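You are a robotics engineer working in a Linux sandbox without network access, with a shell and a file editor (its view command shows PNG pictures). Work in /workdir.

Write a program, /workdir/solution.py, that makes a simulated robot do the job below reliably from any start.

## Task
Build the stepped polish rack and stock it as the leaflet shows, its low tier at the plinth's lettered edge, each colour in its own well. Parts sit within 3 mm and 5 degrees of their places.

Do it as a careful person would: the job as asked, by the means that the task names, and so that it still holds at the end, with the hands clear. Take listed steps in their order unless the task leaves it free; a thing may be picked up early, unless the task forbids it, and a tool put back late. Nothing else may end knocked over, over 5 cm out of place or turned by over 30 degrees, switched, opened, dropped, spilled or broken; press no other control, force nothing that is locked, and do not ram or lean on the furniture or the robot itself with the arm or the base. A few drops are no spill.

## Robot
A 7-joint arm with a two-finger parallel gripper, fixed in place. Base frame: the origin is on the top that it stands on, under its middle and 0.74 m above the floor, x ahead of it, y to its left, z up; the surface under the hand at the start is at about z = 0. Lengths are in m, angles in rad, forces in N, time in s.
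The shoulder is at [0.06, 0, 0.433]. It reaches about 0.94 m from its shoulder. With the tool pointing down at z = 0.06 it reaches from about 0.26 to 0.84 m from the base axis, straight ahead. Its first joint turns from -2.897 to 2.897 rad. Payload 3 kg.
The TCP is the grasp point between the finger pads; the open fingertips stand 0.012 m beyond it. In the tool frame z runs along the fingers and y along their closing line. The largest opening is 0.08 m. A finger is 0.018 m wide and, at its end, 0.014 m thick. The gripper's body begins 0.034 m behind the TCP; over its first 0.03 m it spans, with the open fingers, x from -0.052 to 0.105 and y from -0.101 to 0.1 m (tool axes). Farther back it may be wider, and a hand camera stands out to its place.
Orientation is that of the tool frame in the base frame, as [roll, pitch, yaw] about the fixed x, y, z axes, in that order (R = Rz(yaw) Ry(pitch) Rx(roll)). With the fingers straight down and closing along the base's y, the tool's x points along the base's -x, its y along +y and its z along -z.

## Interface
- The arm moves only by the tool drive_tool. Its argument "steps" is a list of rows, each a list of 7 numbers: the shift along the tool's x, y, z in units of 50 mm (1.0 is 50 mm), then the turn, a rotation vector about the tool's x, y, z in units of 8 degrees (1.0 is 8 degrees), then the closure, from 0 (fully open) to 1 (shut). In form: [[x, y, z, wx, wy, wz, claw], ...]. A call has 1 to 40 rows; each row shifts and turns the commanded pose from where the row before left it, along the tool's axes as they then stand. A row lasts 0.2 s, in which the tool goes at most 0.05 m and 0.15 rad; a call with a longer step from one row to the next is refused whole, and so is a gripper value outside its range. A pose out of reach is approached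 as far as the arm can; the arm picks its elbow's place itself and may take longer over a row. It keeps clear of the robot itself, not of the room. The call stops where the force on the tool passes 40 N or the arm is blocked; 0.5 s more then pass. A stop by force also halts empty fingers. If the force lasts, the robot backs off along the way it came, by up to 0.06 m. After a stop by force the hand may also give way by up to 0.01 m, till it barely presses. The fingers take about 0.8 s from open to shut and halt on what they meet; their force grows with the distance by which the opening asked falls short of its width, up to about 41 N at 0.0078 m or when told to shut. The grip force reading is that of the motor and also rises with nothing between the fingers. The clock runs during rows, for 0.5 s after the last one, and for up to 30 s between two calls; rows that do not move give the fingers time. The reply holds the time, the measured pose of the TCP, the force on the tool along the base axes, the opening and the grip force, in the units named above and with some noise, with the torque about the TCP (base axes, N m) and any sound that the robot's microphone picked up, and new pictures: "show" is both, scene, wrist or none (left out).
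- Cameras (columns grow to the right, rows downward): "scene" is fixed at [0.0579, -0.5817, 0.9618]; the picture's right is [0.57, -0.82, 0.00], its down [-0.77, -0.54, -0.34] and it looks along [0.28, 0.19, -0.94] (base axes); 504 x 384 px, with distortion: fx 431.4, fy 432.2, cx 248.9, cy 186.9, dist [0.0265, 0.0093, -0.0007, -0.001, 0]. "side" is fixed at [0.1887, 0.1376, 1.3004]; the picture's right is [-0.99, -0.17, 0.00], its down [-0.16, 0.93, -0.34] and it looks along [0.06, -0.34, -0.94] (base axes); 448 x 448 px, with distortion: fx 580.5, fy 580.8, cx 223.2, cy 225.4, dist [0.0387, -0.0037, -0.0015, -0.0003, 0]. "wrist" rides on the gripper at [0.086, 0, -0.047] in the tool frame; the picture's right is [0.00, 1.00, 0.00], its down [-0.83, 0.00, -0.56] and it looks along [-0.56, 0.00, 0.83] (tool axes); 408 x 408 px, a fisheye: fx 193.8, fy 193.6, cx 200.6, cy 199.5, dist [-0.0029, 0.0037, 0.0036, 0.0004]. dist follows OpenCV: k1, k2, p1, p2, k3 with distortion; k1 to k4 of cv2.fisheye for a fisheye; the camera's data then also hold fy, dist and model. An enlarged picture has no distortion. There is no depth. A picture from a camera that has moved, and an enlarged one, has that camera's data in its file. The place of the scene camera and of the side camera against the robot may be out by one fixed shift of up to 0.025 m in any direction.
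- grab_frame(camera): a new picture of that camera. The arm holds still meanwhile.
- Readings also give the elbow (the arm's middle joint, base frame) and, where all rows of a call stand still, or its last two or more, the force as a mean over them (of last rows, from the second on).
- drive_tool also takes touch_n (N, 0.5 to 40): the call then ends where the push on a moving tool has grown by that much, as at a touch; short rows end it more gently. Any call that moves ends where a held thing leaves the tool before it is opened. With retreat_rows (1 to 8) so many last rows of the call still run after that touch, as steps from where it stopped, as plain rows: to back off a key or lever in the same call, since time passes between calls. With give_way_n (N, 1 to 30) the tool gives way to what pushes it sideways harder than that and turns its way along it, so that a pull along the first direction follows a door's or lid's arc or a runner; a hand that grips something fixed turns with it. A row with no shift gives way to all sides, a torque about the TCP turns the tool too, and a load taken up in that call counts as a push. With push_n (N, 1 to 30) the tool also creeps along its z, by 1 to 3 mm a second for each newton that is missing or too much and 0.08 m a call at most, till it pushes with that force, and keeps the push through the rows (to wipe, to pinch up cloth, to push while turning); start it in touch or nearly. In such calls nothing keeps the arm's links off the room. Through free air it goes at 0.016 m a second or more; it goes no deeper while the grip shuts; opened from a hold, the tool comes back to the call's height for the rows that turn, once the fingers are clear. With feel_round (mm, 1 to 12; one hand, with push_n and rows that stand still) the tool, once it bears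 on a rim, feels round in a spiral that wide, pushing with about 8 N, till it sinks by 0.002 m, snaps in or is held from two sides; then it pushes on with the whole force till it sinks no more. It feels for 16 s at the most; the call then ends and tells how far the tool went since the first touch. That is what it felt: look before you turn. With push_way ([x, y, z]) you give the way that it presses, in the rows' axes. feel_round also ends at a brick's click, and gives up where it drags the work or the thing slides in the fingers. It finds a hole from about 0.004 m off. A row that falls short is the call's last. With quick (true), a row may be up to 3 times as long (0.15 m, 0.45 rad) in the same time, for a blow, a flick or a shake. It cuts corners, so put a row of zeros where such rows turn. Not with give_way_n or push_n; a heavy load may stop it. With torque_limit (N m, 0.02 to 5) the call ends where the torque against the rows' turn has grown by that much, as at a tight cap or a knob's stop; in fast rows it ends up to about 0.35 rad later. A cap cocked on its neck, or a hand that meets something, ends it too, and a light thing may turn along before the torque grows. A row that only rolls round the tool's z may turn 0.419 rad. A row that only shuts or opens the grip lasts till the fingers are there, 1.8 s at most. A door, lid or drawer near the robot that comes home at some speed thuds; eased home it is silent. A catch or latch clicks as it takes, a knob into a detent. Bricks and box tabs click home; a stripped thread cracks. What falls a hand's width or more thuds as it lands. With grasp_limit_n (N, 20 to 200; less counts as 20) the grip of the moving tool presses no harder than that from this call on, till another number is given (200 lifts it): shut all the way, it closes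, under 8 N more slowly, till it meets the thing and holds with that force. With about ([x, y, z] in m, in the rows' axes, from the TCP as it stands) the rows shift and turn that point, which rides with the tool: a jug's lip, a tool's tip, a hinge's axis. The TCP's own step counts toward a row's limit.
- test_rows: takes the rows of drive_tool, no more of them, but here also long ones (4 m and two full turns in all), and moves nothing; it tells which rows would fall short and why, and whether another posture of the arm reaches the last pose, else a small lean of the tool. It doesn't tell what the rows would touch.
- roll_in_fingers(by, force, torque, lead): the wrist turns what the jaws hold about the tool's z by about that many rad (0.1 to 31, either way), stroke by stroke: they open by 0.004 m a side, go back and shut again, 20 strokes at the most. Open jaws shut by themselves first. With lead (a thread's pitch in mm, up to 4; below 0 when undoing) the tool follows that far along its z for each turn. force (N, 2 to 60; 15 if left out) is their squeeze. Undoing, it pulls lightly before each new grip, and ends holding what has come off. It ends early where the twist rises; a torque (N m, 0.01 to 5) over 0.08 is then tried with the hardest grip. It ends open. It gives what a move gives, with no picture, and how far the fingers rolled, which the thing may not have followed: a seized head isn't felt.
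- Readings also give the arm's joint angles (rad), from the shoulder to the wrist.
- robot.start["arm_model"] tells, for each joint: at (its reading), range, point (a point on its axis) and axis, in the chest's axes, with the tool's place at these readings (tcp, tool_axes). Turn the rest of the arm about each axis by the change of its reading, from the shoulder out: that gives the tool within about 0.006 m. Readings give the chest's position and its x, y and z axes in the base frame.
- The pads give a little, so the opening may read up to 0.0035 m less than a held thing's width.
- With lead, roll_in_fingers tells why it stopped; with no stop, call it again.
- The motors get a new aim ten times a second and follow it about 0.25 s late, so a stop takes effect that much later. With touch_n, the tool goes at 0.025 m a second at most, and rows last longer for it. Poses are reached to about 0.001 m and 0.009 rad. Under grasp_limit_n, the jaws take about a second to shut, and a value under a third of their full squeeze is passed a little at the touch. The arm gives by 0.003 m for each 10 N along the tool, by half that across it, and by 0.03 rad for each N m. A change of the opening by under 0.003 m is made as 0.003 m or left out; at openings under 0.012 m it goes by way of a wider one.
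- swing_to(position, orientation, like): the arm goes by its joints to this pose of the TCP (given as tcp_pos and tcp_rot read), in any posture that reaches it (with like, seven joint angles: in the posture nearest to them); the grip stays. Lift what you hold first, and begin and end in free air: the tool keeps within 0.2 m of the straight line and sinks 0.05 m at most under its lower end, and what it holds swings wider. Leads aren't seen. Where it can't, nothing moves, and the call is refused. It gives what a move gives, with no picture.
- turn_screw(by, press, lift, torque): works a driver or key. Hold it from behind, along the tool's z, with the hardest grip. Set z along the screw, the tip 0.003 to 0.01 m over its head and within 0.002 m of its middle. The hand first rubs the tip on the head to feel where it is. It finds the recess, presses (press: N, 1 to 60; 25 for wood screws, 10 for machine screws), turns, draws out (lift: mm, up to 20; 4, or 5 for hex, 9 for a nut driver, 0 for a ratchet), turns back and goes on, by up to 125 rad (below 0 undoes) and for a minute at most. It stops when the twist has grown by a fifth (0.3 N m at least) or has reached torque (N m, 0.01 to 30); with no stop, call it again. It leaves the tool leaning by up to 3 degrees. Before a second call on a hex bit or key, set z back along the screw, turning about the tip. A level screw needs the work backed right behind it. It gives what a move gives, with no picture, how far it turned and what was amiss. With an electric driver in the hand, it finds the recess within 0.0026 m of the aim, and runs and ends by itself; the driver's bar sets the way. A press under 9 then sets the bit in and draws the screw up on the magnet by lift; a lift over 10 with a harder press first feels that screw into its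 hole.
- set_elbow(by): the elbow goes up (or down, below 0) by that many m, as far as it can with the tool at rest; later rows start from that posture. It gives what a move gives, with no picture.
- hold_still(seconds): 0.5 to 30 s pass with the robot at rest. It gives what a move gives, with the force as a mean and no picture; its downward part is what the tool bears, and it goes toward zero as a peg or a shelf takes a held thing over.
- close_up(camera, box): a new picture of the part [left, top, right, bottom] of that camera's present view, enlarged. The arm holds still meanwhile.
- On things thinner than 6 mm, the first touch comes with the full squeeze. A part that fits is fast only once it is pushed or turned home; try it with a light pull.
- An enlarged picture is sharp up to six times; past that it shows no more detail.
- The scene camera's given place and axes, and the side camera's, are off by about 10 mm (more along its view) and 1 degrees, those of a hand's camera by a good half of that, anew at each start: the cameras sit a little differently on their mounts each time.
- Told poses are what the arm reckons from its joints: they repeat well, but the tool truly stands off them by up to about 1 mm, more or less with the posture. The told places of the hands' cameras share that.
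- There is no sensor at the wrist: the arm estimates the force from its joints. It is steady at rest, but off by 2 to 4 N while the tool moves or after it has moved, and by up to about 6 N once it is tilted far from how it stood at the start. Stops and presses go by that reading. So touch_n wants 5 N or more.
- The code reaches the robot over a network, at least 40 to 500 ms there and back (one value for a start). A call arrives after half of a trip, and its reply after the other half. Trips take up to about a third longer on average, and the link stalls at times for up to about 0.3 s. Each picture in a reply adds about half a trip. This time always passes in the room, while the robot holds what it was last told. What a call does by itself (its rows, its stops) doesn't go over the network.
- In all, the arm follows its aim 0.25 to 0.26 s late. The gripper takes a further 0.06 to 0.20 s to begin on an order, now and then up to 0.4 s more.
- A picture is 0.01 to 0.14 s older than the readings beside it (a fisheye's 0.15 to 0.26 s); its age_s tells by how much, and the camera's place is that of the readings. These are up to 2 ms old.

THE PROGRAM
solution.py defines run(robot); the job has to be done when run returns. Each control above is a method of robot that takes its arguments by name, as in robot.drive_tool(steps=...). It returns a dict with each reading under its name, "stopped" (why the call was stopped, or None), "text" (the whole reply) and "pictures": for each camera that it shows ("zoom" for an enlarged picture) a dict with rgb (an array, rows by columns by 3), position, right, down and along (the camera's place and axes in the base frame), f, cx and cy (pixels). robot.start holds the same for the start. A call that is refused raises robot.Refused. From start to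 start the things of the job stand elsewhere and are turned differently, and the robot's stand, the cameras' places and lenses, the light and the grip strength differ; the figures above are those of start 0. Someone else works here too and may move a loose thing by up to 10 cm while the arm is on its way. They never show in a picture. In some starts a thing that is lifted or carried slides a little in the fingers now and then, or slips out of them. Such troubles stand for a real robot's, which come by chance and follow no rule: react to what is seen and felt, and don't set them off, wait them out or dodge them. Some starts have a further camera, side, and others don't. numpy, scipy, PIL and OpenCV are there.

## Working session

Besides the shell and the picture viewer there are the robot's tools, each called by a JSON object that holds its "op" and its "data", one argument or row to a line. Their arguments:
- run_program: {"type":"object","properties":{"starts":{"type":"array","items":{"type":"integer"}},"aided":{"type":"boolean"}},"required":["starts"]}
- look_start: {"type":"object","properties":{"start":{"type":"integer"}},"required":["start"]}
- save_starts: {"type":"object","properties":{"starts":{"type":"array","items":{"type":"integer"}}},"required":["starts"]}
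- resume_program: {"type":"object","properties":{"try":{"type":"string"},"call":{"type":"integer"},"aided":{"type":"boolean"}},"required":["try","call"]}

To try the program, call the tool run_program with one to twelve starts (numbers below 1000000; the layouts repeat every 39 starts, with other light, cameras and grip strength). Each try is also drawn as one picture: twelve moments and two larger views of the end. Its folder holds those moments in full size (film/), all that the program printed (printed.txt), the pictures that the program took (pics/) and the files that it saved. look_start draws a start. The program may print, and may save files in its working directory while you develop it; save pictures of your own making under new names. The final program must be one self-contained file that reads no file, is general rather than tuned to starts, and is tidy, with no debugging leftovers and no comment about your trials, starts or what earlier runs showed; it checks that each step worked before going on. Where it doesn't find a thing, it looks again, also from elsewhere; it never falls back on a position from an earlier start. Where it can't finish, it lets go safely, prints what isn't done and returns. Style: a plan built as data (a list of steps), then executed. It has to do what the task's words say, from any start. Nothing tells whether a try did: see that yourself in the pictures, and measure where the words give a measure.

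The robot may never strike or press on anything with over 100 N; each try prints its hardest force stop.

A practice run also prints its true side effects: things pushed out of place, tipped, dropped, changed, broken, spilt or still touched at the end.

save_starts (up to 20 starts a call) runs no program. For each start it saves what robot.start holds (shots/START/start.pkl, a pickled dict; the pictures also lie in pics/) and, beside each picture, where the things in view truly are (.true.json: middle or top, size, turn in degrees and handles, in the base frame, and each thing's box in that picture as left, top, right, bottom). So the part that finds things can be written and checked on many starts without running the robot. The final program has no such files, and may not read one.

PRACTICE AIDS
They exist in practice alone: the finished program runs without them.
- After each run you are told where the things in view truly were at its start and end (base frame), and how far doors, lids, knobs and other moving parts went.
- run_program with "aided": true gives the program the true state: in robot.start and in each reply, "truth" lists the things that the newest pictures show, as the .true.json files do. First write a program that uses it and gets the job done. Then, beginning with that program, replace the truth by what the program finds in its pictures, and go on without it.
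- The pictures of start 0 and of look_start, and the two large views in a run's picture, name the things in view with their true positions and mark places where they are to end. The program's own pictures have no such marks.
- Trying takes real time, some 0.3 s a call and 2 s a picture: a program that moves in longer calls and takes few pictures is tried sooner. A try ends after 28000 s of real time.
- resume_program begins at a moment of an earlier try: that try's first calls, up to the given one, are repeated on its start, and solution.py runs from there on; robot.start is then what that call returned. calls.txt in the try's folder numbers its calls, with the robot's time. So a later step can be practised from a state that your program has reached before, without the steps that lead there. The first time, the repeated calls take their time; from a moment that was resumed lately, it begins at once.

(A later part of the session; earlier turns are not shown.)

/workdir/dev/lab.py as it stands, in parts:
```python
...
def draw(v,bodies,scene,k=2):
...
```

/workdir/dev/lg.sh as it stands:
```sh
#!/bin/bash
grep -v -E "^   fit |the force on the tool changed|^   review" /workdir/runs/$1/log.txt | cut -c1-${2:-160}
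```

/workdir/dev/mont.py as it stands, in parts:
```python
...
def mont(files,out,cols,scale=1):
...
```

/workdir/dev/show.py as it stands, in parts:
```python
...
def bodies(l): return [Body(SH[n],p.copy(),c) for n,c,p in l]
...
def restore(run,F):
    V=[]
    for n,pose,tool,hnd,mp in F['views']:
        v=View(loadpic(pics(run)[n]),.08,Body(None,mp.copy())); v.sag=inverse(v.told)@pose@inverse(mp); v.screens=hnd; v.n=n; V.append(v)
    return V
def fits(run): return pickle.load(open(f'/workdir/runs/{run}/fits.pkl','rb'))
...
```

```bash
cd /workdir && dev/lg.sh 023_start84 170 | sed -n '/STEP rail of the low/,$p' | head -150
```

```text
STEP rail of the low tier #173 t=354
  take #173 t=354 rail  [ 383.01 -270.89   26.46] w 5 tool z [ 0. -0. -1.] at [ 0.  0. 42.] cost 0.5 4.2 [-0.66  0.42 -0.02  2.6   0.08  0.12 -2.37]
   confirm [ 0.06 -1.5  -0.18] 0.62 
   took w 4.1 F 33.3
   grip slid [ 1.41 -0.   -0.39  8.   -2.02 -2.24] w 4.1 sup 0.94
   rack share 0.81
   lowered: short 5.2 [-1.4, 0.4, 1.8]
   #201 off goal by 1.0 mm 0.003 rad [-0.11 -0.89  0.52] [-0.2   0.13 -0.21  3.02 -1.57 -0.03 -3.48]
   rack share 0.79
   seated? rail of the low tier [ -0.44  -0.28  -0.14 -11.3   11.65  -3.41] 0.82 225
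STEP rail of the middle tier #205 t=410
  take #205 t=410 rail  [ 416.42 -265.08   26.49] w 5 tool z [ 0.21 -0.09 -0.97] at [ 0.   0.  34.5] cost 0.9 1.0 [-0.67  0.48 -0.03  2.45 -1.02  0.23 -1.33]
   confirm [ 1.45 -5.16 -0.8 ] 0.64 
   took w 4.1 F 32.8
   grip slid [  0.75   0.04  -1.41  37.45  26.24 -10.95] w 4.1 sup 0.72
   rack share 0.80
   lowered: short -2.0 [-0.7, 0.2, 2.1]
   #229 off goal by 0.4 mm 0.011 rad [-0.26  0.09  0.25] [ 0.11  0.27  0.    2.83  1.75  0.23 -0.01]
   #230 off goal by 0.4 mm 0.012 rad [-0.08 -0.19  0.33] [0.11 0.1  0.01 2.93 1.48 0.22 0.27]
   #231 off goal by 0.3 mm 0.012 rad [-0.27  0.15 -0.1 ] [ 0.11 -0.02 -0.01  3.    1.26  0.23  0.48]
   #232 off goal by 0.4 mm 0.011 rad [-0.24  0.23  0.22] [ 0.11 -0.01 -0.01  3.    1.26  0.23  0.48]
   rack share 0.80
   seated? rail of the middle tier [ 0.08  0.16 -0.15 -5.15 11.75 -1.17] 0.79 208
STEP rail of the top tier #235 t=464
  take #235 t=464 rail  [ 453.04 -269.16   26.35] w 5 tool z [ 0.   -0.17 -0.98] at [ 0.   0.  34.5] cost 0.7 0.4 [-0.85  0.54  0.22  2.49  0.1  -0.01  0.77]
   confirm [-0.58 -0.02 -0.02] 0.77 
   #245 off goal by 1.1 mm 0.004 rad [-0.08 -1.   -0.41] [-0.82  0.72  0.2   2.4   0.15 -0.1   0.7 ]
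   took w 4.2 F 32.6
   grip slid [ -2.62  -0.01  -0.21 -48.78   3.33  -0.22] w 4.2 sup 0.77
   rack share 0.74
   lowered: short 10.5 [0.7, 0.8, 1.3]
   grip slid [-4.85  0.01  1.54  0.35 -7.21 -2.18] w 4.1 sup 0.45
   rack share 0.67
   lowered: short 12.1 [-0.3, 0.8, 2.4]
   grip slid [ -6.29   0.03   1.37 -14.11 -10.74  -0.88] w 4.1 sup 0.77
   rack share 0.69
   lowered: short 11.5 [1.0, 0.4, 2.6]
   grip slid [ -6.65   0.06   2.08 -27.1  -23.15  -0.13] w 4.2 sup 0.84
   rack share 0.68
   lowered: short 12.0 [1.0, 0.2, 1.9]
   grip slid [ -8.35   0.09   3.43 -33.02 -44.84   3.65] w 4.2 sup 0.79
   rack share 0.69
   #288 off goal by 1.0 mm 0.008 rad [0.22 0.98 0.23] [-0.22  0.09  0.2   2.83  0.08  0.43 -1.61]
   #289 off goal by 1.7 mm 0.009 rad [-0.45  1.67  0.1 ] [-0.22  0.17  0.19  2.82  0.06  0.37 -1.61]
   lowered: short -3.7 [-3.8, 0.8, 5.0]
   #291 off goal by 1.4 mm 0.002 rad [ 0.16 -1.31  0.32] [-0.22  0.17  0.19  2.81  0.06  0.37 -1.61]
   #292 off goal by 1.1 mm 0.002 rad [ 0.45 -0.84  0.6 ] [-0.23  0.06  0.2   2.81  0.09  0.48 -1.63]
   #293 off goal by 1.1 mm 0.002 rad [ 0.51 -1.03  0.04] [-0.22 -0.02  0.21  2.82  0.12  0.55 -1.64]
   #294 off goal by 1.1 mm 0.002 rad [ 0.46 -0.87  0.45] [-0.21 -0.09  0.21  2.91  0.15  0.53 -1.66]
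   #295 off goal by 1.1 mm 0.002 rad [ 0.36 -0.96  0.44] [-0.21 -0.08  0.21  2.91  0.15  0.53 -1.66]
   rack share 0.60
   seated? rail of the top tier [ 0.92 -0.18 -0.05 22.   17.83 -0.06] 0.15 139
PRINT rail of the top tier: the part does not sit right
STEP rail of the top tier #298 t=551
   rack share 0.77
   seated? rail of the top tier [ -0.43  -0.53  -0.5  -71.4   -2.37  -5.01] 0.19 450
   guesses [(array([379.,  -1.,  99.]), np.float64(0.49), 332), (array([349.,   5., 102.]), np.float64(0.45), 532), (array([349.,   4., 106.]), np.float64(0.44), 521), (a
   examined [348.84   2.93 102.52] [0.04 1.   0.  ] 0.43 839
   guesses [(array([312.,  -1., 106.]), np.float64(0.37), 528), (array([313.,  -1., 105.]), np.float64(0.36), 527), (array([330.,  31., 130.]), np.float64(0.36), 414), (a
   examined [316.77 -15.1  124.03] [-0.    0.78 -0.62] 0.50 542
   guesses [(array([347.,  16., 111.]), np.float64(0.47), 1016), (array([341.,  15., 126.]), np.float64(0.49), 800), (array([346.,  16., 109.]), np.float64(0.47), 991), (
   examined [346.71  16.6  110.64] [0.01 0.98 0.22] 0.52 780
   TRUTH guard rail [279.  -6.  63.] yaw 87.0 tilt 6 [0.045, 0.082] nearest known 1 mm
   TRUTH guard rail [353.   3.  94.] yaw 88.0 tilt 90 [0.091, 0.096] nearest known 22 mm
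STEP rail of the top tier #340 t=688
   rack share 0.71
   seated? top tier [-0.45 -0.1   0.06  3.79 -1.57 -7.36] 0.98 530
   seated? rail of the low tier [-0.16  0.56 -0.6  88.99 -9.25 -2.34] 0.90 441
   seated? rail of the middle tier [ -0.    -0.93  -0.8  -27.48  -7.19  -3.45] 0.91 424
STEP rail of the top tier #348 t=703
  take #348 t=703 rail  [346.71  16.6  110.64] w 5 tool z [-0.25 -0.78 -0.58] at [48.03  8.81 41.07] cost 3.5 2.0 [ 0.05 -0.11 -0.09  3.    2.19  0.29 -0.63]
   confirm [-1.46 -6.3   0.17] 0.50 
   #358 off goal by 1.8 mm 0.006 rad [-0.42 -1.51 -0.87] [ 0.05  0.2  -0.13  2.87  2.13  0.36 -0.6 ]
   #359 off goal by 1.2 mm 0.008 rad [-0.06  0.98  0.63] [ 0.05  0.1  -0.12  2.91  2.03  0.33 -0.5 ]
   #360 off goal by 1.1 mm 0.007 rad [0.02 0.85 0.72] [ 0.06 -0.11 -0.1   3.01  1.74  0.27 -0.16]
   took w 3.7 F 32.9
   #364 off goal by 1.1 mm 0.003 rad [0.87 0.05 0.61] [-1.    0.56  0.74  2.26 -0.2   1.43  1.73]
   grip slid [ -1.65  -0.04  -3.64 -17.81   4.58  -4.29] w 3.7 sup 0.56
   rack share 0.78
   #371 off goal by 1.0 mm 0.004 rad [ 0.98 -0.1   0.22] [-0.98  0.66  0.7   2.24 -0.26  1.35  1.75]
   lowered: short -5.9 [1.2, 3.7, 2.1]
   #372 off goal by 1.1 mm 0.004 rad [ 0.83 -0.69 -0.04] [-0.98  0.66  0.7   2.24 -0.26  1.35  1.75]
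   #373 off goal by 1.0 mm 0.004 rad [ 0.81 -0.61  0.02] [-0.98  0.66  0.7   2.24 -0.26  1.35  1.75]
   #375 off goal by 1.4 mm 0.004 rad [ 0.68 -0.36  1.18] [-0.97  0.6   0.73  2.18 -0.2   1.45  1.74]
   #376 off goal by 1.1 mm 0.005 rad [ 0.62 -0.85  0.15] [-1.03  0.54  0.76  2.29 -0.19  1.41  1.72]
   rack share 0.77
   seated? rail of the top tier [   1.38   -0.37   -0.74 -104.12    9.17   -4.85] 0.35 270
PRINT rail of the top tier: the part does not sit right
STEP rail of the top tier #380 t=762
   #381 off goal by 1.3 mm 0.003 rad [ 0.68 -0.94  0.63] [-1.05  0.47  0.79  2.3  -0.15  1.45  1.69]
   #382 off goal by 1.6 mm 0.006 rad [1.48 0.39 0.58] [-1.61  0.42  0.34  2.38 -0.07  1.38  1.51]
   rack share 0.79
   seated? rail of the top tier [ -0.47  -0.93  -0.33 -84.8    3.19  -6.43] 0.21 451
   guesses [(array([347., -31., 102.]), np.float64(0.57), 489), (array([348., -32., 102.]), np.float64(0.55), 458), (array([349., -29., 102.]), np.float64(0.46), 503), (a
   examined [348.11 -29.65 100.15] [-0.05 -0.99  0.16] 0.61 898
   TRUTH guard rail [279.  -6.  63.] yaw 87.0 tilt 6 [0.045, 0.082] nearest known 1 mm
   TRUTH guard rail [349. -30.  96.] yaw 84.0 tilt 81 [0.091, 0.102] nearest known 4 mm
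   TRUTH guard rail [354.   3.  94.] yaw 88.0 tilt 90 [0.091, 0.096] nearest known 27 mm
STEP rail of the top tier #400 t=825
   rack share 0.75
   seated? top tier [-0.32 -0.25  0.02  2.19 -2.2  -6.99] 0.98 539
   seated? rail of the low tier [  0.37   0.19  -0.73  84.13 -31.52  -4.44] 0.92 447
   seated? rail of the middle tier [-0.24  0.46  0.65 46.18  1.94 -2.57] 0.21 544
   seated? rail of the middle tier [ -0.14  -0.43  -0.36 -20.28 -16.44  -4.27] 0.24 625
STEP rail of the top tier #416 t=852
   rack share 0.74
   seated? rail of the top tier [ -0.41   0.41  -0.12 124.11   9.25  -1.59] 0.23 280
   guesses [(array([382.,  -7., 101.]), np.float64(0.52), 172), (array([352.,  -2., 100.]), np.float64(0.46), 275), (array([365.,  -4., 114.]), np.float64(0.44), 219), (a
   examined [382.39  -8.99  99.26] [ 0.06  1.   -0.03] 0.43 432
   guesses [(array([377., -52., 174.]), np.float64(0.41), 114), (array([379., -20., 158.]), np.float64(0.41), 111), (array([393., -39., 167.]), np.float64(0.39), 107), (a
   examined [382.2  -18.43 169.03] [-0.91 -0.22  0.34] 0.25 601
   guesses [(array([377., -10.,  87.]), np.float64(0.56), 485), (array([381.,  -8.,  96.]), np.float64(0.5), 408), (array([358.,  -7., 114.]), np.float64(0.48), 483), (ar
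   examined [382.76  -7.72  95.54] [ 0.01 -0.98  0.18] 0.53 245
   TRUTH guard rail [279.  -6.  63.] yaw 87.0 tilt 6 [0.045, 0.082] nearest known 1 mm
   TRUTH guard rail [349. -30.  96.] yaw 84.0 tilt 81 [0.091, 0.102] nearest known 4 mm
   TRUTH guard rail [354.   3.  94.] yaw 88.0 tilt 90 [0.091, 0.096] nearest known 31 mm
STEP rail of the top tier #459 t=978
  take #459 t=978 rail  [348.11 -29.65 100.15] w 5 tool z [0.   1.   0.09] at [-70.   -11.01  15.8 ] cost 1.7 0.5 [-0.58  0.13  0.45  2.78 -2.31 -0.   -0.87]
   confirm [-1.45 -0.12 -4.87] 0.55 
PRINT rail of the top tier: the fingers met something
STEP rail of the top tier #470 t=1021
  take #470 t=1021 rail  [346.66 -29.77  95.27] w 5 tool z [-0.    1.   -0.07] at [ 70.   -11.06  21.53] cost 3.1 0.6 [-1.26  0.21  0.6   2.75 -2.37 -0.01 -1.36]
   confirm [ 0.25 -0.03  0.76] 0.58 
   #478 off goal by 1.2 mm 0.002 rad [ 0.9   0.72 -0.25] [-1.03  0.41  0.36  2.67 -2.23  0.07 -1.54]
   took w 3.5 F 32.9
   grip slid [  6.41  -0.42  -5.01 -20.39  29.69 -49.04] w 3.5 sup 0.89
   #490 off goal by 1.1 mm 0.004 rad [0.7  0.89 0.02] [ 0.77  0.62 -0.11  2.75 -0.3  -0.19 -2.66]
   lowered: short -5.0 [0.7, -0.1, 2.4]
   #492 off goal by 1.3 mm 0.002 rad [-0.91 -0.83  0.22] [ 0.78  0.69 -0.12  2.72 -0.29 -0.23 -2.65]
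   #493 off goal by 1.7 mm 0.003 rad [-1.49 -0.84  0.14] [ 0.76  0.56 -0.11  2.78 -0.32 -0.16 -2.65]
STEP rail of the top tier #493 t=1077
  take #493 t=1077 rail  [262.51 266.61  10.98] w 5 tool z [-0.   0.8 -0.6] at [-70.   -12.33  28.21] cost 0.5 2.3 [0.93 0.58 0.03 2.31 0.39 0.86 0.18]
   confirm [2.   0.98 0.22] 0.52 
   took w 3.3 F 33.1
   grip slid [  5.35  -0.14  -2.05   1.01 -15.32 -26.03] w 3.3 sup 0.85
   rack share 0.80
   lowered: short 13.2 [0.9, 1.5, 3.4]
   grip slid [  5.27  -0.13  -2.07   3.89  -9.39 -26.02] w 3.3 sup 0.90
   rack share 0.52
   lowered: short 13.2 [1.7, 3.5, 3.4]
   grip slid [  5.4   -0.15  -2.12  14.21  -9.42 -32.77] w 3.3 sup 0.89
   rack share 0.53
   lowered: short 12.9 [2.1, 3.3, 3.2]
   grip slid [  5.22  -0.12  -2.15  21.13   1.89 -30.86] w 3.3 sup 0.89
   rack share 0.53
   #545 off goal by 1.2 mm 0.011 rad [-0.14 -1.03  0.51] [-1.03  0.73  0.82  2.2  -0.52  1.47 -2.85]
   lowered: short 13.2 [1.6, 2.9, 3.7]
   grip slid [  5.47  -0.1   -2.49  25.49   2.16 -30.16] w 3.3 sup 0.90
   rack share 0.49
   lowered: short 13.0 [1.6, 3.7, 2.7]
```

```bash
cd /workdir && grep -n -A40 "STEP middle tier #115" runs/023_start102/log.txt | cut -c1-260 | sed -n 1,60p; cat dev/show.py
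```

```text
90:STEP middle tier #115 t=252
91-  take #115 t=252 tier  [267.4  263.8   15.88] w 47 tool z [-0.21  0.   -0.98] at [ 2.49  0.   14.61] cost 2.9 0.6 [ 1.09  0.49 -0.04  2.54  2.3   0.12 -2.66]
92-   #117 off goal by 1.7 mm 0.006 rad [-0.72 -0.65  1.43] [-0.17  0.01  0.06  2.58 -1.7  -0.18 -1.79]
93-   fit refitted #123: tier [-0.1  0.7  0.4 -3.5 -0.6 -3.4] 0.99 
94-   confirm [-0.13  0.68  0.36] 0.99 
95-   fit refitted #121: tier [-0.4  0.8 -0.  -1.   1.  -2.5] 0.99 
96-   review tier  [-0.4   0.8  -0.01] 0.99 327
97-   took w 46.6 F 30.8
98-   #130 swing_to REFUSED it found no way there; nothing moved from [0.885, 0.307, 0.206, 2.646, 2.051, 0.005, -2.396] to [0.477, -0.031, 0.404, 2.617, 1.439, -0.248, -2.575]
99-   #132 swing_to REFUSED it found no way there; nothing moved from [0.646, -0.024, 0.237, 2.604, 1.48, -0.257, -2.616] to [-0.013, 0.131, 0.078, 2.911, 1.168, 0.216, -2.664]
100-   #133 off goal by 1.4 mm 0.004 rad [-1.13 -0.54 -0.57] [ 0.43  0.05  0.05  2.75  1.35 -0.01 -2.66]
101-   #135 off goal by 1.3 mm 0.004 rad [-1.12 -0.42 -0.48] [-0.01  0.13  0.07  2.91  1.16  0.22 -2.66]
102-   fit fitted #140: tier [-0.6 -0.  -0.2  4.   0.3 -4.4] 0.98 
103-   fit fitted #140: tier [ 0.  -0.  -0.   4.  -0.  -4.4] 0.98 
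104-   grip slid [ 0.55  0.    0.17 -3.99 -0.3   4.43] w 46.6 sup 0.98
105-   fit fit_rack #140: plinth [ 0.5  0.8  1.2  0.  -0.1 -1.5] 0.00 0.63 0.76 0.00 
106-   fit fit_rack #140: plinth [ 1.6 -2.5  1.6  0.1 -0.3 20.7] 0.37 0.00 0.65 0.00 
107-   rack share 0.52
108-   fit measure_rack #140: side [0. 0. 0. 0. 0. 0.] 0.00 | side [-0.1  0.3  0.1 -0.5 -0.4 -2.8] 0.69 
109-   #142 drive_tool t=297 F=[0.2, -0.4, -0.5] w=0.0466 stopped in row 6: the force on the tool changed by as much as was asked; the com at [0.3511, -0.0199, 0.097] []
110-   lowered: short 5.0 [0.2, -0.4, -0.5]
111-   #147 off goal by 1.1 mm 0.002 rad [-0.63 -0.4   0.85] [-0.01  0.11  0.04  2.91  1.05  0.24 -2.58]
112-   fit fit_rack #148: plinth [ -1.3   2.8  -0.   -0.1   0.1 -25.5] 0.57 0.55 0.69 0.96 
113-   rack share 0.80
114-   fit measure_rack #148: side [-0.5  0.2  0.  -0.1 -0.2  1.6] 0.68 | side [ 0.1 -0.2  0.   0.5  0.   0.6] 0.72 
115-   fit seated #148: tier [  1.6  -0.3   0.6  44.5 -13.3  -8. ] 0.41 
116-   seated? middle tier [  1.69   0.11   0.67  44.41 -13.13  -8.53] 0.41 362
117-PRINT middle tier: the part does not sit right
118-STEP middle tier #148 t=304
119-   fit fit_rack #157: plinth [ 0.1 -0.2  0.5  0.  -0.1  3.5] 0.38 0.36 0.29 0.63 
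120-   fit fit_rack #157: plinth [-0.  -0.   0.7 -0.  -0.1  0. ] 0.37 0.39 0.29 0.61 
121-   fit fit_rack #157: plinth [ 0.   0.  -0.   0.1 -0.  -0.2] 0.39 0.37 0.26 0.58 
122-   rack share 0.46
123-   fit seated #157: tier [ 1.  -0.8  2.8 37.2 14.2  2.9] 0.34 
124-   seated? middle tier [ 0.87 -0.6   2.76 37.28 14.21  2.76] 0.34 1058
125-   fit refitted #157: bottle [-0.   1.2  0.1 -0.  -0.1  1.9] 0.35 
126-   fit refitted #157: bottle [ 0.  -0.9  0.1  0.1  0.2 -0.3] 0.62 
127-   review bottle yellow [ 0.02 -0.87  0.05] 0.62 260
128-   fit refitted #157: bottle [ 0.5  0.3  0.4 -0.2 -0.   1.8] 0.52 
129-   fit refitted #157: bottle [ 0.6  1.3 -0.2  0.2 -0.   2.7] 0.46 
130-   review bottle black [0.52 0.26 0.37] 0.52 369
"""show.py run callnumber[:which] ... : overlay of the last fit that ended with that call"""
from lab import *
import pickle
SH={s.name:s for s in (PLINTH,SIDE,TIER,RAIL,BOTTLE,LEAFLET,SIDE.holder,RAIL.holder)}
def bodies(l): return [Body(SH[n],p.copy(),c) for n,c,p in l]
_cache={}
def pics(run):
    """call number -> picture file"""
    if run not in _cache:
        fs=[f for f in sorted(glob.glob(f'/workdir/runs/{run}/pics/*.png'),key=lambda f:int(f.split('/')[-1].split('_')[0])) if not f.split('/')[-1].startswith('000_')]
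        calls=[l.split() for l in open(f'/workdir/runs/{run}/calls.txt')]
        ns=[int(c[0]) for c in calls if c[3] in('grab_frame','close_up')]
        ns=ns[len(ns)-len(fs):]; first=int(os.environ.get('FIRST',0))
        _cache[run]={n-first:f for n,f in zip(ns,fs)}
    return _cache[run]
def restore(run,F):
    V=[]
    for n,pose,tool,hnd,mp in F['views']:
        v=View(loadpic(pics(run)[n]),.08,Body(None,mp.copy())); v.sag=inverse(v.told)@pose@inverse(mp); v.screens=hnd; v.n=n; V.append(v)
    return V
def fits(run): return pickle.load(open(f'/workdir/runs/{run}/fits.pkl','rb'))
if __name__=='__main__':
    run=sys.argv[1]; ims=[]
    for a in sys.argv[3:]:
        if a[0]=='p':
            ims.append(cv2.resize(cv2.imread(pics(run)[int(a[1:])]),None,fx=2,fy=2,interpolation=cv2.INTER_CUBIC)); continue
        n,_,who=a.partition(':')
        F=[f for f in fits(run) if f['views'][-1][0]==int(n) and f['who'].startswith(who)][-1]
        B=bodies(F['after']); 
        for v in restore(run,F)[-int(os.environ.get("LAST",4)):]: ims.append(draw(v,B,bodies(F['scene'])))
    mont(ims,'/workdir/view/a.png',int(sys.argv[2]),min(1,1650/816/int(sys.argv[2])))
```

```bash
cd /workdir && rm -f view/a.png; LAST=4 python3 dev/show.py 023_start102 3 140:fit_rack p148 p157
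```

```text
(no output)
```

View /workdir/view/a.png

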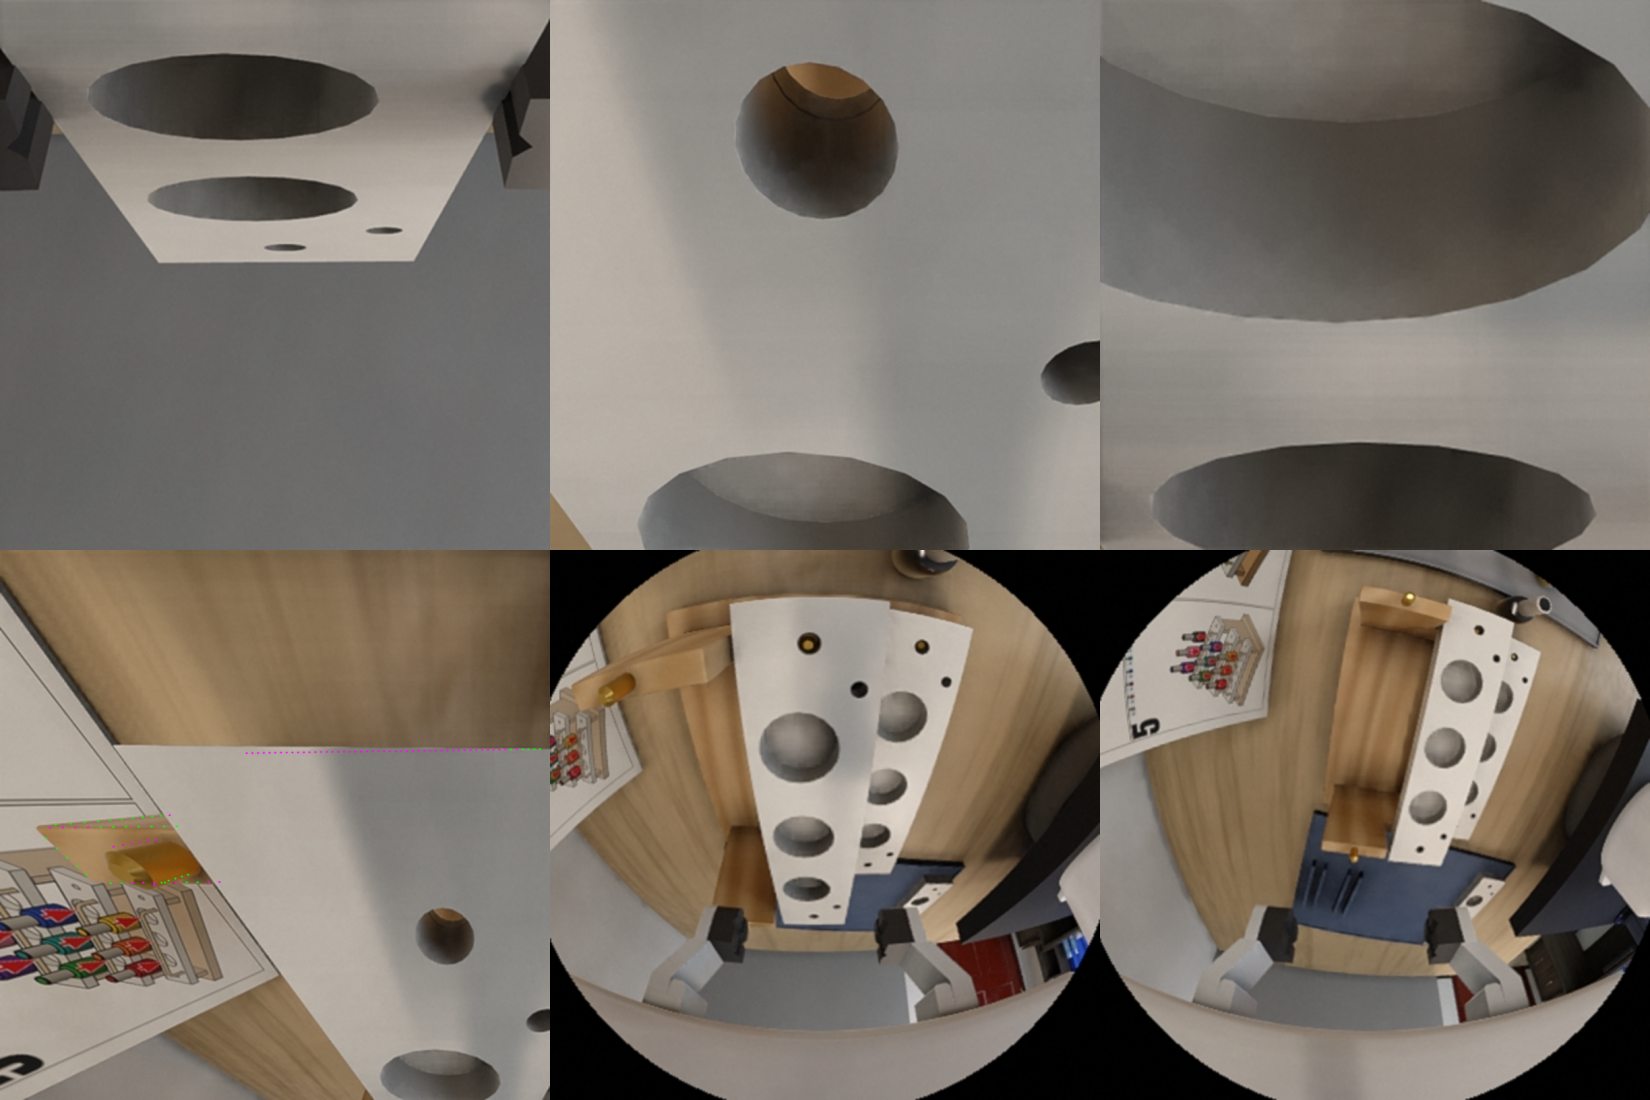

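```bash
cd /workdir && sed -n 110,262p src/c_vision.py
```

```text
    views: tuple = ()
    astray: bool = False

    @property
    def place(self):
        return carry(self.pose, self.shape.middle)

    @property
    def merit(self):
        """How clearly the views speak for the body: its support above that of chance, weighed by the evidence."""
        return (self.support - 0.3) * math.sqrt(self.evidence)

    @property
    def lean(self):
        return math.acos(np.clip(self.pose[2, 2], -1, 1))

    @property
    def holders(self):
        """The holder on its tray that a loose part of this kind stands in, if it is upright."""
        return [Body(self.shape.holder, self.pose)] if self.shape.holder and self.pose[2, 2] > 0.99 and not self.astray else []


@dataclass(eq=False)
class Freedom:
    """Bodies that move as one about a frame, and how far (six deviations in its axes) they may."""
    bodies: list
    frame: np.ndarray
    spread: np.ndarray
    moved: np.ndarray = field(default_factory=lambda: np.zeros(6))


def trace(view, body, scene, reach):
    """Looks for the body's edges within reach (m) of where they should be in the view."""
    eye = view.pose[:3, 3]
    points, tangents, bright, weight, tinted = body.shape.edges(carry(inverse(body.pose), eye))
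    points, tangents, bright = carry(body.pose, points), tangents @ body.pose[:3, :3].T, bright @ body.pose[:3, :3].T
    sight = unit(points - eye)
    keep = view.sees(points, scene) & (np.abs(dot(sight, tangents)) < 0.985) & (weight > 0)
    if keep.sum() < 3:
        return None
    points, tangents, bright, weight, tinted, sight = (a[keep] for a in (points, tangents, bright, weight, tinted, sight))
    at = view.pixels(points)
    along = unit(view.pixels(points + 0.1 * MM * tangents) - at)
    across = along[:, ::-1] * (1, -1)
    scale = np.abs(dot(view.pixels(points + 0.1 * MM * unit(np.cross(sight, tangents))) - at, across)) / (0.1 * MM)
    polarity = np.sign(dot(view.pixels(points + 0.1 * MM * bright) - at, across))
    window = np.clip(reach * scale, 1.5, 30)
    steps = np.arange(-math.ceil(window.max()) - 4, math.ceil(window.max()) + 4.1, 0.5)
    spots = at[:, None] + steps[:, None] * across[:, None]
    stride = np.clip(0.5 * MM * scale, 0.6, 2.5)[:, None, None] * along[:, None]
    profile = sum(view.colours(spots + k * stride) for k in (-1, 0, 1)) / 3
    slope = 2 * ndimage.gaussian_filter1d(profile, 1.8, axis=1, order=1, mode="nearest")
    middle = np.abs(steps) <= 3
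    slope /= profile[:, middle].mean((1, 2))[:, None, None] + 15
    tint = np.linalg.norm(slope - slope.mean(2, keepdims=True), axis=2)
    light = slope.mean(2) * polarity[:, None]
    strength = np.where(polarity[:, None] != 0, light, np.hypot(slope.mean(2), 1.5 * tint))
    strength = np.where(tinted[:, None], np.hypot(0.25 * slope.mean(2), 2 * tint), strength)
    peaks = (strength >= np.roll(strength, 1, 1)) & (strength > np.roll(strength, -1, 1))
    peaks &= (np.abs(steps) <= window[:, None]) & view.framed(spots, 1)
    merit = peaks * np.maximum(strength, 0) ** 0.7 * np.exp(-0.7 * (steps / window[:, None]) ** 2)
    rows, best = np.arange(len(points)), np.clip(merit.argmax(1), 1, len(steps) - 2)
    before, top, after = (strength[rows, best + k] for k in (-1, 0, 1))
    found = steps[best] + 0.25 * (before - after) / np.minimum(before - 2 * top + after, -1e-9)
    clear = np.clip((top - 0.012) / 0.05, 0, 1) * (merit.max(1) > 0)
    found = np.where(clear > 0, found, 0.0)
    planes = unit(np.cross(view.rays(at + found[:, None] * across) @ view.pose[:3, :3].T, tangents))
    return dict(points=points, planes=planes, miss=dot(planes, points - eye), scale=scale,
                weight=weight, clear=clear, at=at, found=at + found[:, None] * across, keep=keep)


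def _lever(edges, frame):
    """How the misses change as the points make a small motion in the axes of frame."""
    moment = np.cross(edges["points"] - frame[:3, 3], edges["planes"])
    return np.c_[edges["planes"] @ frame[:3, :3], moment @ frame[:3, :3]]


def fit(freedoms, views, scene=(), reaches=(4, 2.5, 1.5, 1, 0.7), mount=None):
    """Moves the bodies till their edges lie on those in the views; with mount, calibrates the camera too."""
    moving = [b for f in freedoms for b in f.bodies]
    scene = moving + [b for b in scene if b not in moving]
    stations = []
    if mount is not None:
        for view in views:
            if not any(gap(view.told, group[0].told)[0] < MM for group in stations):
                stations.append([v for v in views if gap(view.told, v.told)[0] < MM])
    size = 6 * (len(freedoms) + (len(stations) + 1 if mount is not None else 0))
    for reach in np.array(reaches) * MM:
        traced = [(i, b, v, trace(v, b, scene, reach)) for i, f in enumerate(freedoms) for b in f.bodies for v in views]
        traced = [t for t in traced if t[3] is not None]
        if not traced:
            break
        levers = []
        for i, _, view, edges in traced:
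            lever = np.zeros((len(edges["miss"]), size))
            lever[:, 6 * i:6 * i + 6] = _lever(edges, freedoms[i].frame)
            if mount is not None:
                k = len(freedoms) + next(k for k, group in enumerate(stations) if view in group)
                lever[:, 6 * k:6 * k + 6] = lever[:, -6:] = -_lever(edges, view.pose)
            levers.append(lever)
        lever = np.vstack(levers)
        miss, scale, weight, clear = (np.concatenate([t[3][key] for t in traced]) for key in ("miss", "scale", "weight", "clear"))
        noise = np.hypot(0.3 / scale, 0.06 * MM)
        spread, moved = [f.spread for f in freedoms], [f.moved for f in freedoms]
        if mount is not None:
            spread += [STATION_SPREAD] * len(stations) + [MOUNT_SPREAD]
            moved += [offset(np.eye(4), group[0].sag) for group in stations] + [offset(np.eye(4), mount.pose)]
        stiffness, moved = np.concatenate(spread) ** -2.0, np.concatenate(moved)
        step = np.zeros(size)
        for tolerance in (0.7, 0.45, 0.3, 0.2, 0.2):
            width = np.maximum(tolerance * reach, 1.5 * noise)
            trust = 0.15 * weight * clear / noise ** 2 / (1 + ((miss + lever @ step) / width) ** 2) ** 2
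            weighted = lever.T * trust
            step = -np.linalg.solve(weighted @ lever + np.diag(stiffness), weighted @ miss + stiffness * moved)
        steps = step.reshape(-1, 6)
        for freedom, six in zip(freedoms, steps):
            motion = freedom.frame @ nudge(six) @ np.linalg.inv(freedom.frame)
            freedom.frame, freedom.moved = motion @ freedom.frame, freedom.moved + six
            for body in freedom.bodies:
                body.pose = motion @ body.pose
        if mount is not None:
            mount.pose = mount.pose @ nudge(steps[-1])
            for group, six in zip(stations, steps[len(freedoms):]):
                for view in group:
                    view.sag = view.sag @ nudge(six)
    for body in moving:
        judge(body, views, scene)


def judge(body, views, scene):
    """Notes on the body how many edge samples should show, and the share of them that do."""
    hits = total = 0.0
    for view in views:
        edges = trace(view, body, scene, 1.5 * MM)
        if edges is not None:
            close = np.abs(edges["miss"]) < np.maximum(0.5 * MM, 0.7 / edges["scale"])
            hits += np.sum(edges["weight"] * close * (edges["clear"] > 0.15))
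            total += np.sum(edges["weight"])
    body.support, body.evidence = hits / (total + 3), total


def spread(shifts, turns):
    """Six deviations from shifts in mm and turns in degrees."""
    return np.r_[np.broadcast_to(shifts, 3) * MM, np.broadcast_to(turns, 3) * DEG]


STATION_SPREAD = spread(0.4, 0.06)
MOUNT_SPREAD = spread((5, 5, 9), 0.6)


def wide(views):
    """The whole pictures among the views."""
    return [view for view in views if view.bend is not None]
```

```bash
cd /workdir && cat > dev/t52.py <<'EOF'
"""t52.py RUN CALL who index : overlay of the index-th fit that ended with that call, first and last view"""
from show import *
run,n,who=sys.argv[1:4]; ims=[]
for F in [f for f in fits(run) if f['views'][-1][0]==int(n) and f['who'].startswith(who)]:
    V=restore(run,F)
    for k in map(int,sys.argv[4:]): ims.append(draw(V[k],bodies(F['after']),bodies(F['scene'])))
mont(ims,'/workdir/view/a.png',2,1)
EOF
rm -f view/a.png; python3 dev/t52.py 023_start102 140 fit_rack 0 -1
```

```text
(no output)
```

View /workdir/view/a.png

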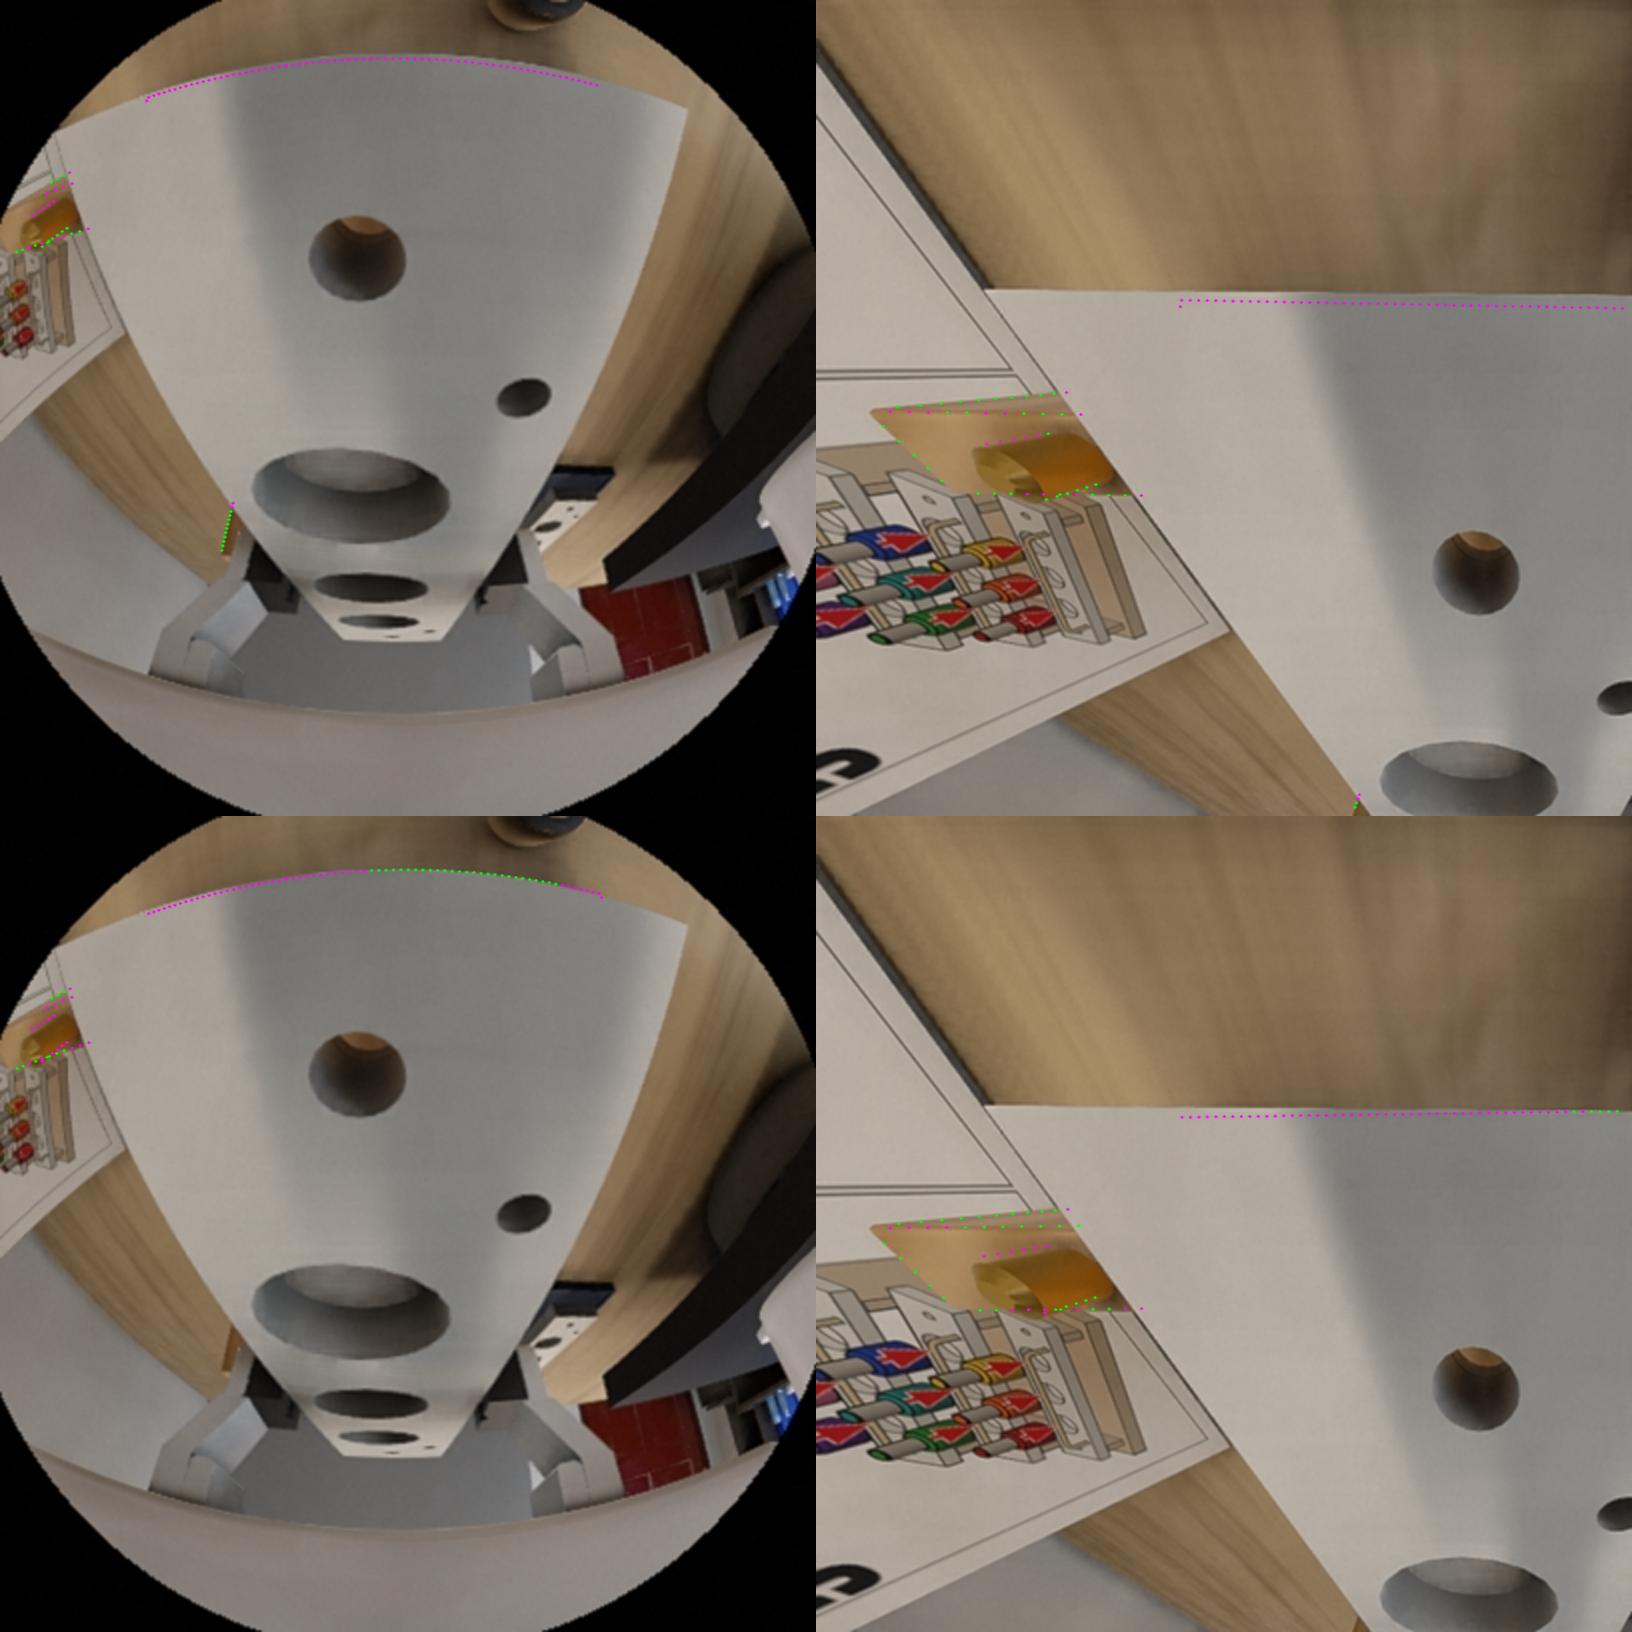

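```bash
cd /workdir && sed -n '/STEP rail of the top tier #235/,/STEP rail of the top tier #298/p' runs/023_start84/log.txt | cut -c1-200 | grep -v "off goal" | awk '/fit fitted/{l=$0;next}{if(l)print l;l="";print}'
```

```text
STEP rail of the top tier #235 t=464
  take #235 t=464 rail  [ 453.04 -269.16   26.35] w 5 tool z [ 0.   -0.17 -0.98] at [ 0.   0.  34.5] cost 0.7 0.4 [-0.85  0.54  0.22  2.49  0.1  -0.01  0.77]
   fit refitted #241: rail [-0.6 -0.  -0.  -0.  -0.   1.9] 0.77 
   fit refitted #241: rail [-0.6  2.3 -0.  -0.  -0.   1.2] 0.70 
   fit refitted #241: rail [-0.6 -1.  -0.   0.   0.   2.4] 0.46 
   fit refitted #241: rail [ -0.3  -0.4  -0.    0.   -0.  -12.5] 0.42 
   fit refitted #241: rail [-0.4 -5.7 -0.  -0.  -0.   1.2] 0.53 
   confirm [-0.58 -0.02 -0.02] 0.77 
   fit refitted #239: bottle [-1.7 -0.5  0.1  0.  -0.1  1.9] 0.41 
   fit refitted #239: bottle [-0.8  1.   0.4  0.1 -0.1  2.3] 0.66 
   review bottle orange [-0.82  1.01  0.27] 0.66 136
   fit refitted #239: bottle [-4.   0.1  0.1 -0.   0.  -0. ] 0.00 
   fit refitted #239: bottle [0. 0. 0. 0. 0. 0.] 0.00 
   review bottle yellow [0.  0.  0.1] 0.00 0
   fit refitted #239: bottle [-1.2 -0.2 -0.  -0.1 -0.   3.6] 0.50 
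   fit refitted #239: bottle [-0.4  0.6  0.4  0.  -0.2  5.4] 0.79 
   review bottle blue [-0.44  0.63  0.42] 0.79 136
   fit refitted #239: bottle [-2.9  1.4  0.   0.   0.  -0.4] 0.62 
   fit refitted #239: bottle [-0.   1.5 -0.   0.   0.  -2.6] 0.56 
   review bottle black [-2.87  1.44 -8.  ] 0.62 29
   took w 4.2 F 32.6
   fit fitted #255: rail [ 1.  -0.  -1.  48.8 10.3  0.3] 0.77 
   grip slid [ -2.62  -0.01  -0.21 -48.78   3.33  -0.22] w 4.2 sup 0.77
   fit fit_rack #255: plinth [-1.   0.1  0.   0.9 -0.5  3. ] 0.20 0.00 0.00 0.52 0.78 0.93 
   rack share 0.74
   fit measure_rack #255: tier [-0.1  0.1  0.4 -0.9 -0.3 -1.4] 0.94 
   #257 drive_tool t=503 F=[0.7, 0.8, 1.3] w=0.0041 stopped in row 4: the force on the tool changed by as much as was asked; the com at [0.3796, -0.0081, 0.1601] []
   lowered: short 10.5 [0.7, 0.8, 1.3]
   fit fitted #263: rail [ 1.6  0.  -0.2 -0.3 -3.8  2.2] 0.45 
   grip slid [-4.85  0.01  1.54  0.35 -7.21 -2.18] w 4.1 sup 0.45
   fit fit_rack #263: plinth [ 0.1  0.   0.3  1.  -0.2  2.2] 0.12 0.00 0.00 0.40 0.71 0.88 
   rack share 0.67
   fit measure_rack #263: tier [-0.1  0.2  0.1 -1.3 -0.  -3.3] 0.91 
   #265 drive_tool t=513 F=[-0.3, 0.8, 2.4] w=0.0042 stopped in row 4: the force on the tool changed by as much as was asked; the com at [0.3787, -0.0055, 0.16] []
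   lowered: short 12.1 [-0.3, 0.8, 2.4]
   fit fitted #271: rail [-0.   0.  -0.1 14.1  1.3  0.8] 0.77 
   grip slid [ -6.29   0.03   1.37 -14.11 -10.74  -0.88] w 4.1 sup 0.77
   fit fit_rack #271: plinth [ 0.  -0.1  0.6  1.  -0.2 -0.4] 0.30 0.00 0.00 0.42 0.70 0.91 
   rack share 0.69
   fit measure_rack #271: tier [-0.1  0.2  0.1 -1.4 -0.1 -3. ] 0.91 
   #273 drive_tool t=522 F=[1.0, 0.4, 2.6] w=0.0042 stopped in row 4: the force on the tool changed by as much as was asked; the com at [0.3792, -0.0049, 0.1599] []
   lowered: short 11.5 [1.0, 0.4, 2.6]
   fit fitted #279: rail [-0.1 -0.2 -0.4 27.1  6.6 -0.2] 0.84 
   grip slid [ -6.65   0.06   2.08 -27.1  -23.15  -0.13] w 4.2 sup 0.84
   fit fit_rack #279: plinth [-0.  -0.2  0.4  1.  -0.2 -0.6] 0.70 0.00 0.00 0.35 0.72 0.91 
   rack share 0.68
   fit measure_rack #279: tier [-0.1  0.1  0.2 -1.6  0.  -2.6] 0.91 
   #281 drive_tool t=532 F=[1.0, 0.2, 1.9] w=0.0042 stopped in row 4: the force on the tool changed by as much as was asked; the com at [0.379, -0.0027, 0.1596] []
   lowered: short 12.0 [1.0, 0.2, 1.9]
   fit fitted #287: rail [-0.1 -0.3 -0.5 33.   8.7 -4.5] 0.79 
   grip slid [ -8.35   0.09   3.43 -33.02 -44.84   3.65] w 4.2 sup 0.79
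   fit fit_rack #287: plinth [ 0.1 -0.3  0.7  1.1 -0.1  0.7] 0.68 0.00 0.00 0.42 0.68 0.92 
   rack share 0.69
   fit measure_rack #287: tier [-0.1  0.2  0.  -1.2 -0.1 -2.9] 0.92 
   lowered: short -3.7 [-3.8, 0.8, 5.0]
   fit fit_rack #298: plinth [-0.1  1.1  0.5  0.6 -0.1 -5.8] 0.42 0.22 0.03 0.31 0.51 0.81 
   fit fit_rack #298: plinth [-0.   0.   0.5  0.6 -0.1 -0. ] 0.40 0.25 0.03 0.31 0.51 0.81 
   fit fit_rack #298: plinth [-0.   0.   0.4  0.6 -0.   0.1] 0.42 0.22 0.03 0.33 0.52 0.81 
   rack share 0.60
   fit measure_rack #298: tier [-0.1  0.   0.1 -1.7 -0.6 -1.5] 0.81 
   fit seated #298: rail [ 1.  -0.3 -0.  22.  17.8 -0.1] 0.15 
   fit seated #298: rail [ -0.2   0.4   0.1 -37.9  -1.8  -2.3] 0.13 
   fit seated #298: rail [  1.    0.3   0.  -30.7  20.8 -17.4] 0.15 
   seated? rail of the top tier [ 0.92 -0.18 -0.05 22.   17.83 -0.06] 0.15 139
PRINT rail of the top tier: the part does not sit right
STEP rail of the top tier #298 t=551
```

```bash
cd /workdir && rm -f view/a.png; LAST=4 python3 dev/show.py 023_start84 3 255:fitted p252 p268
```

```text
(no output)
```

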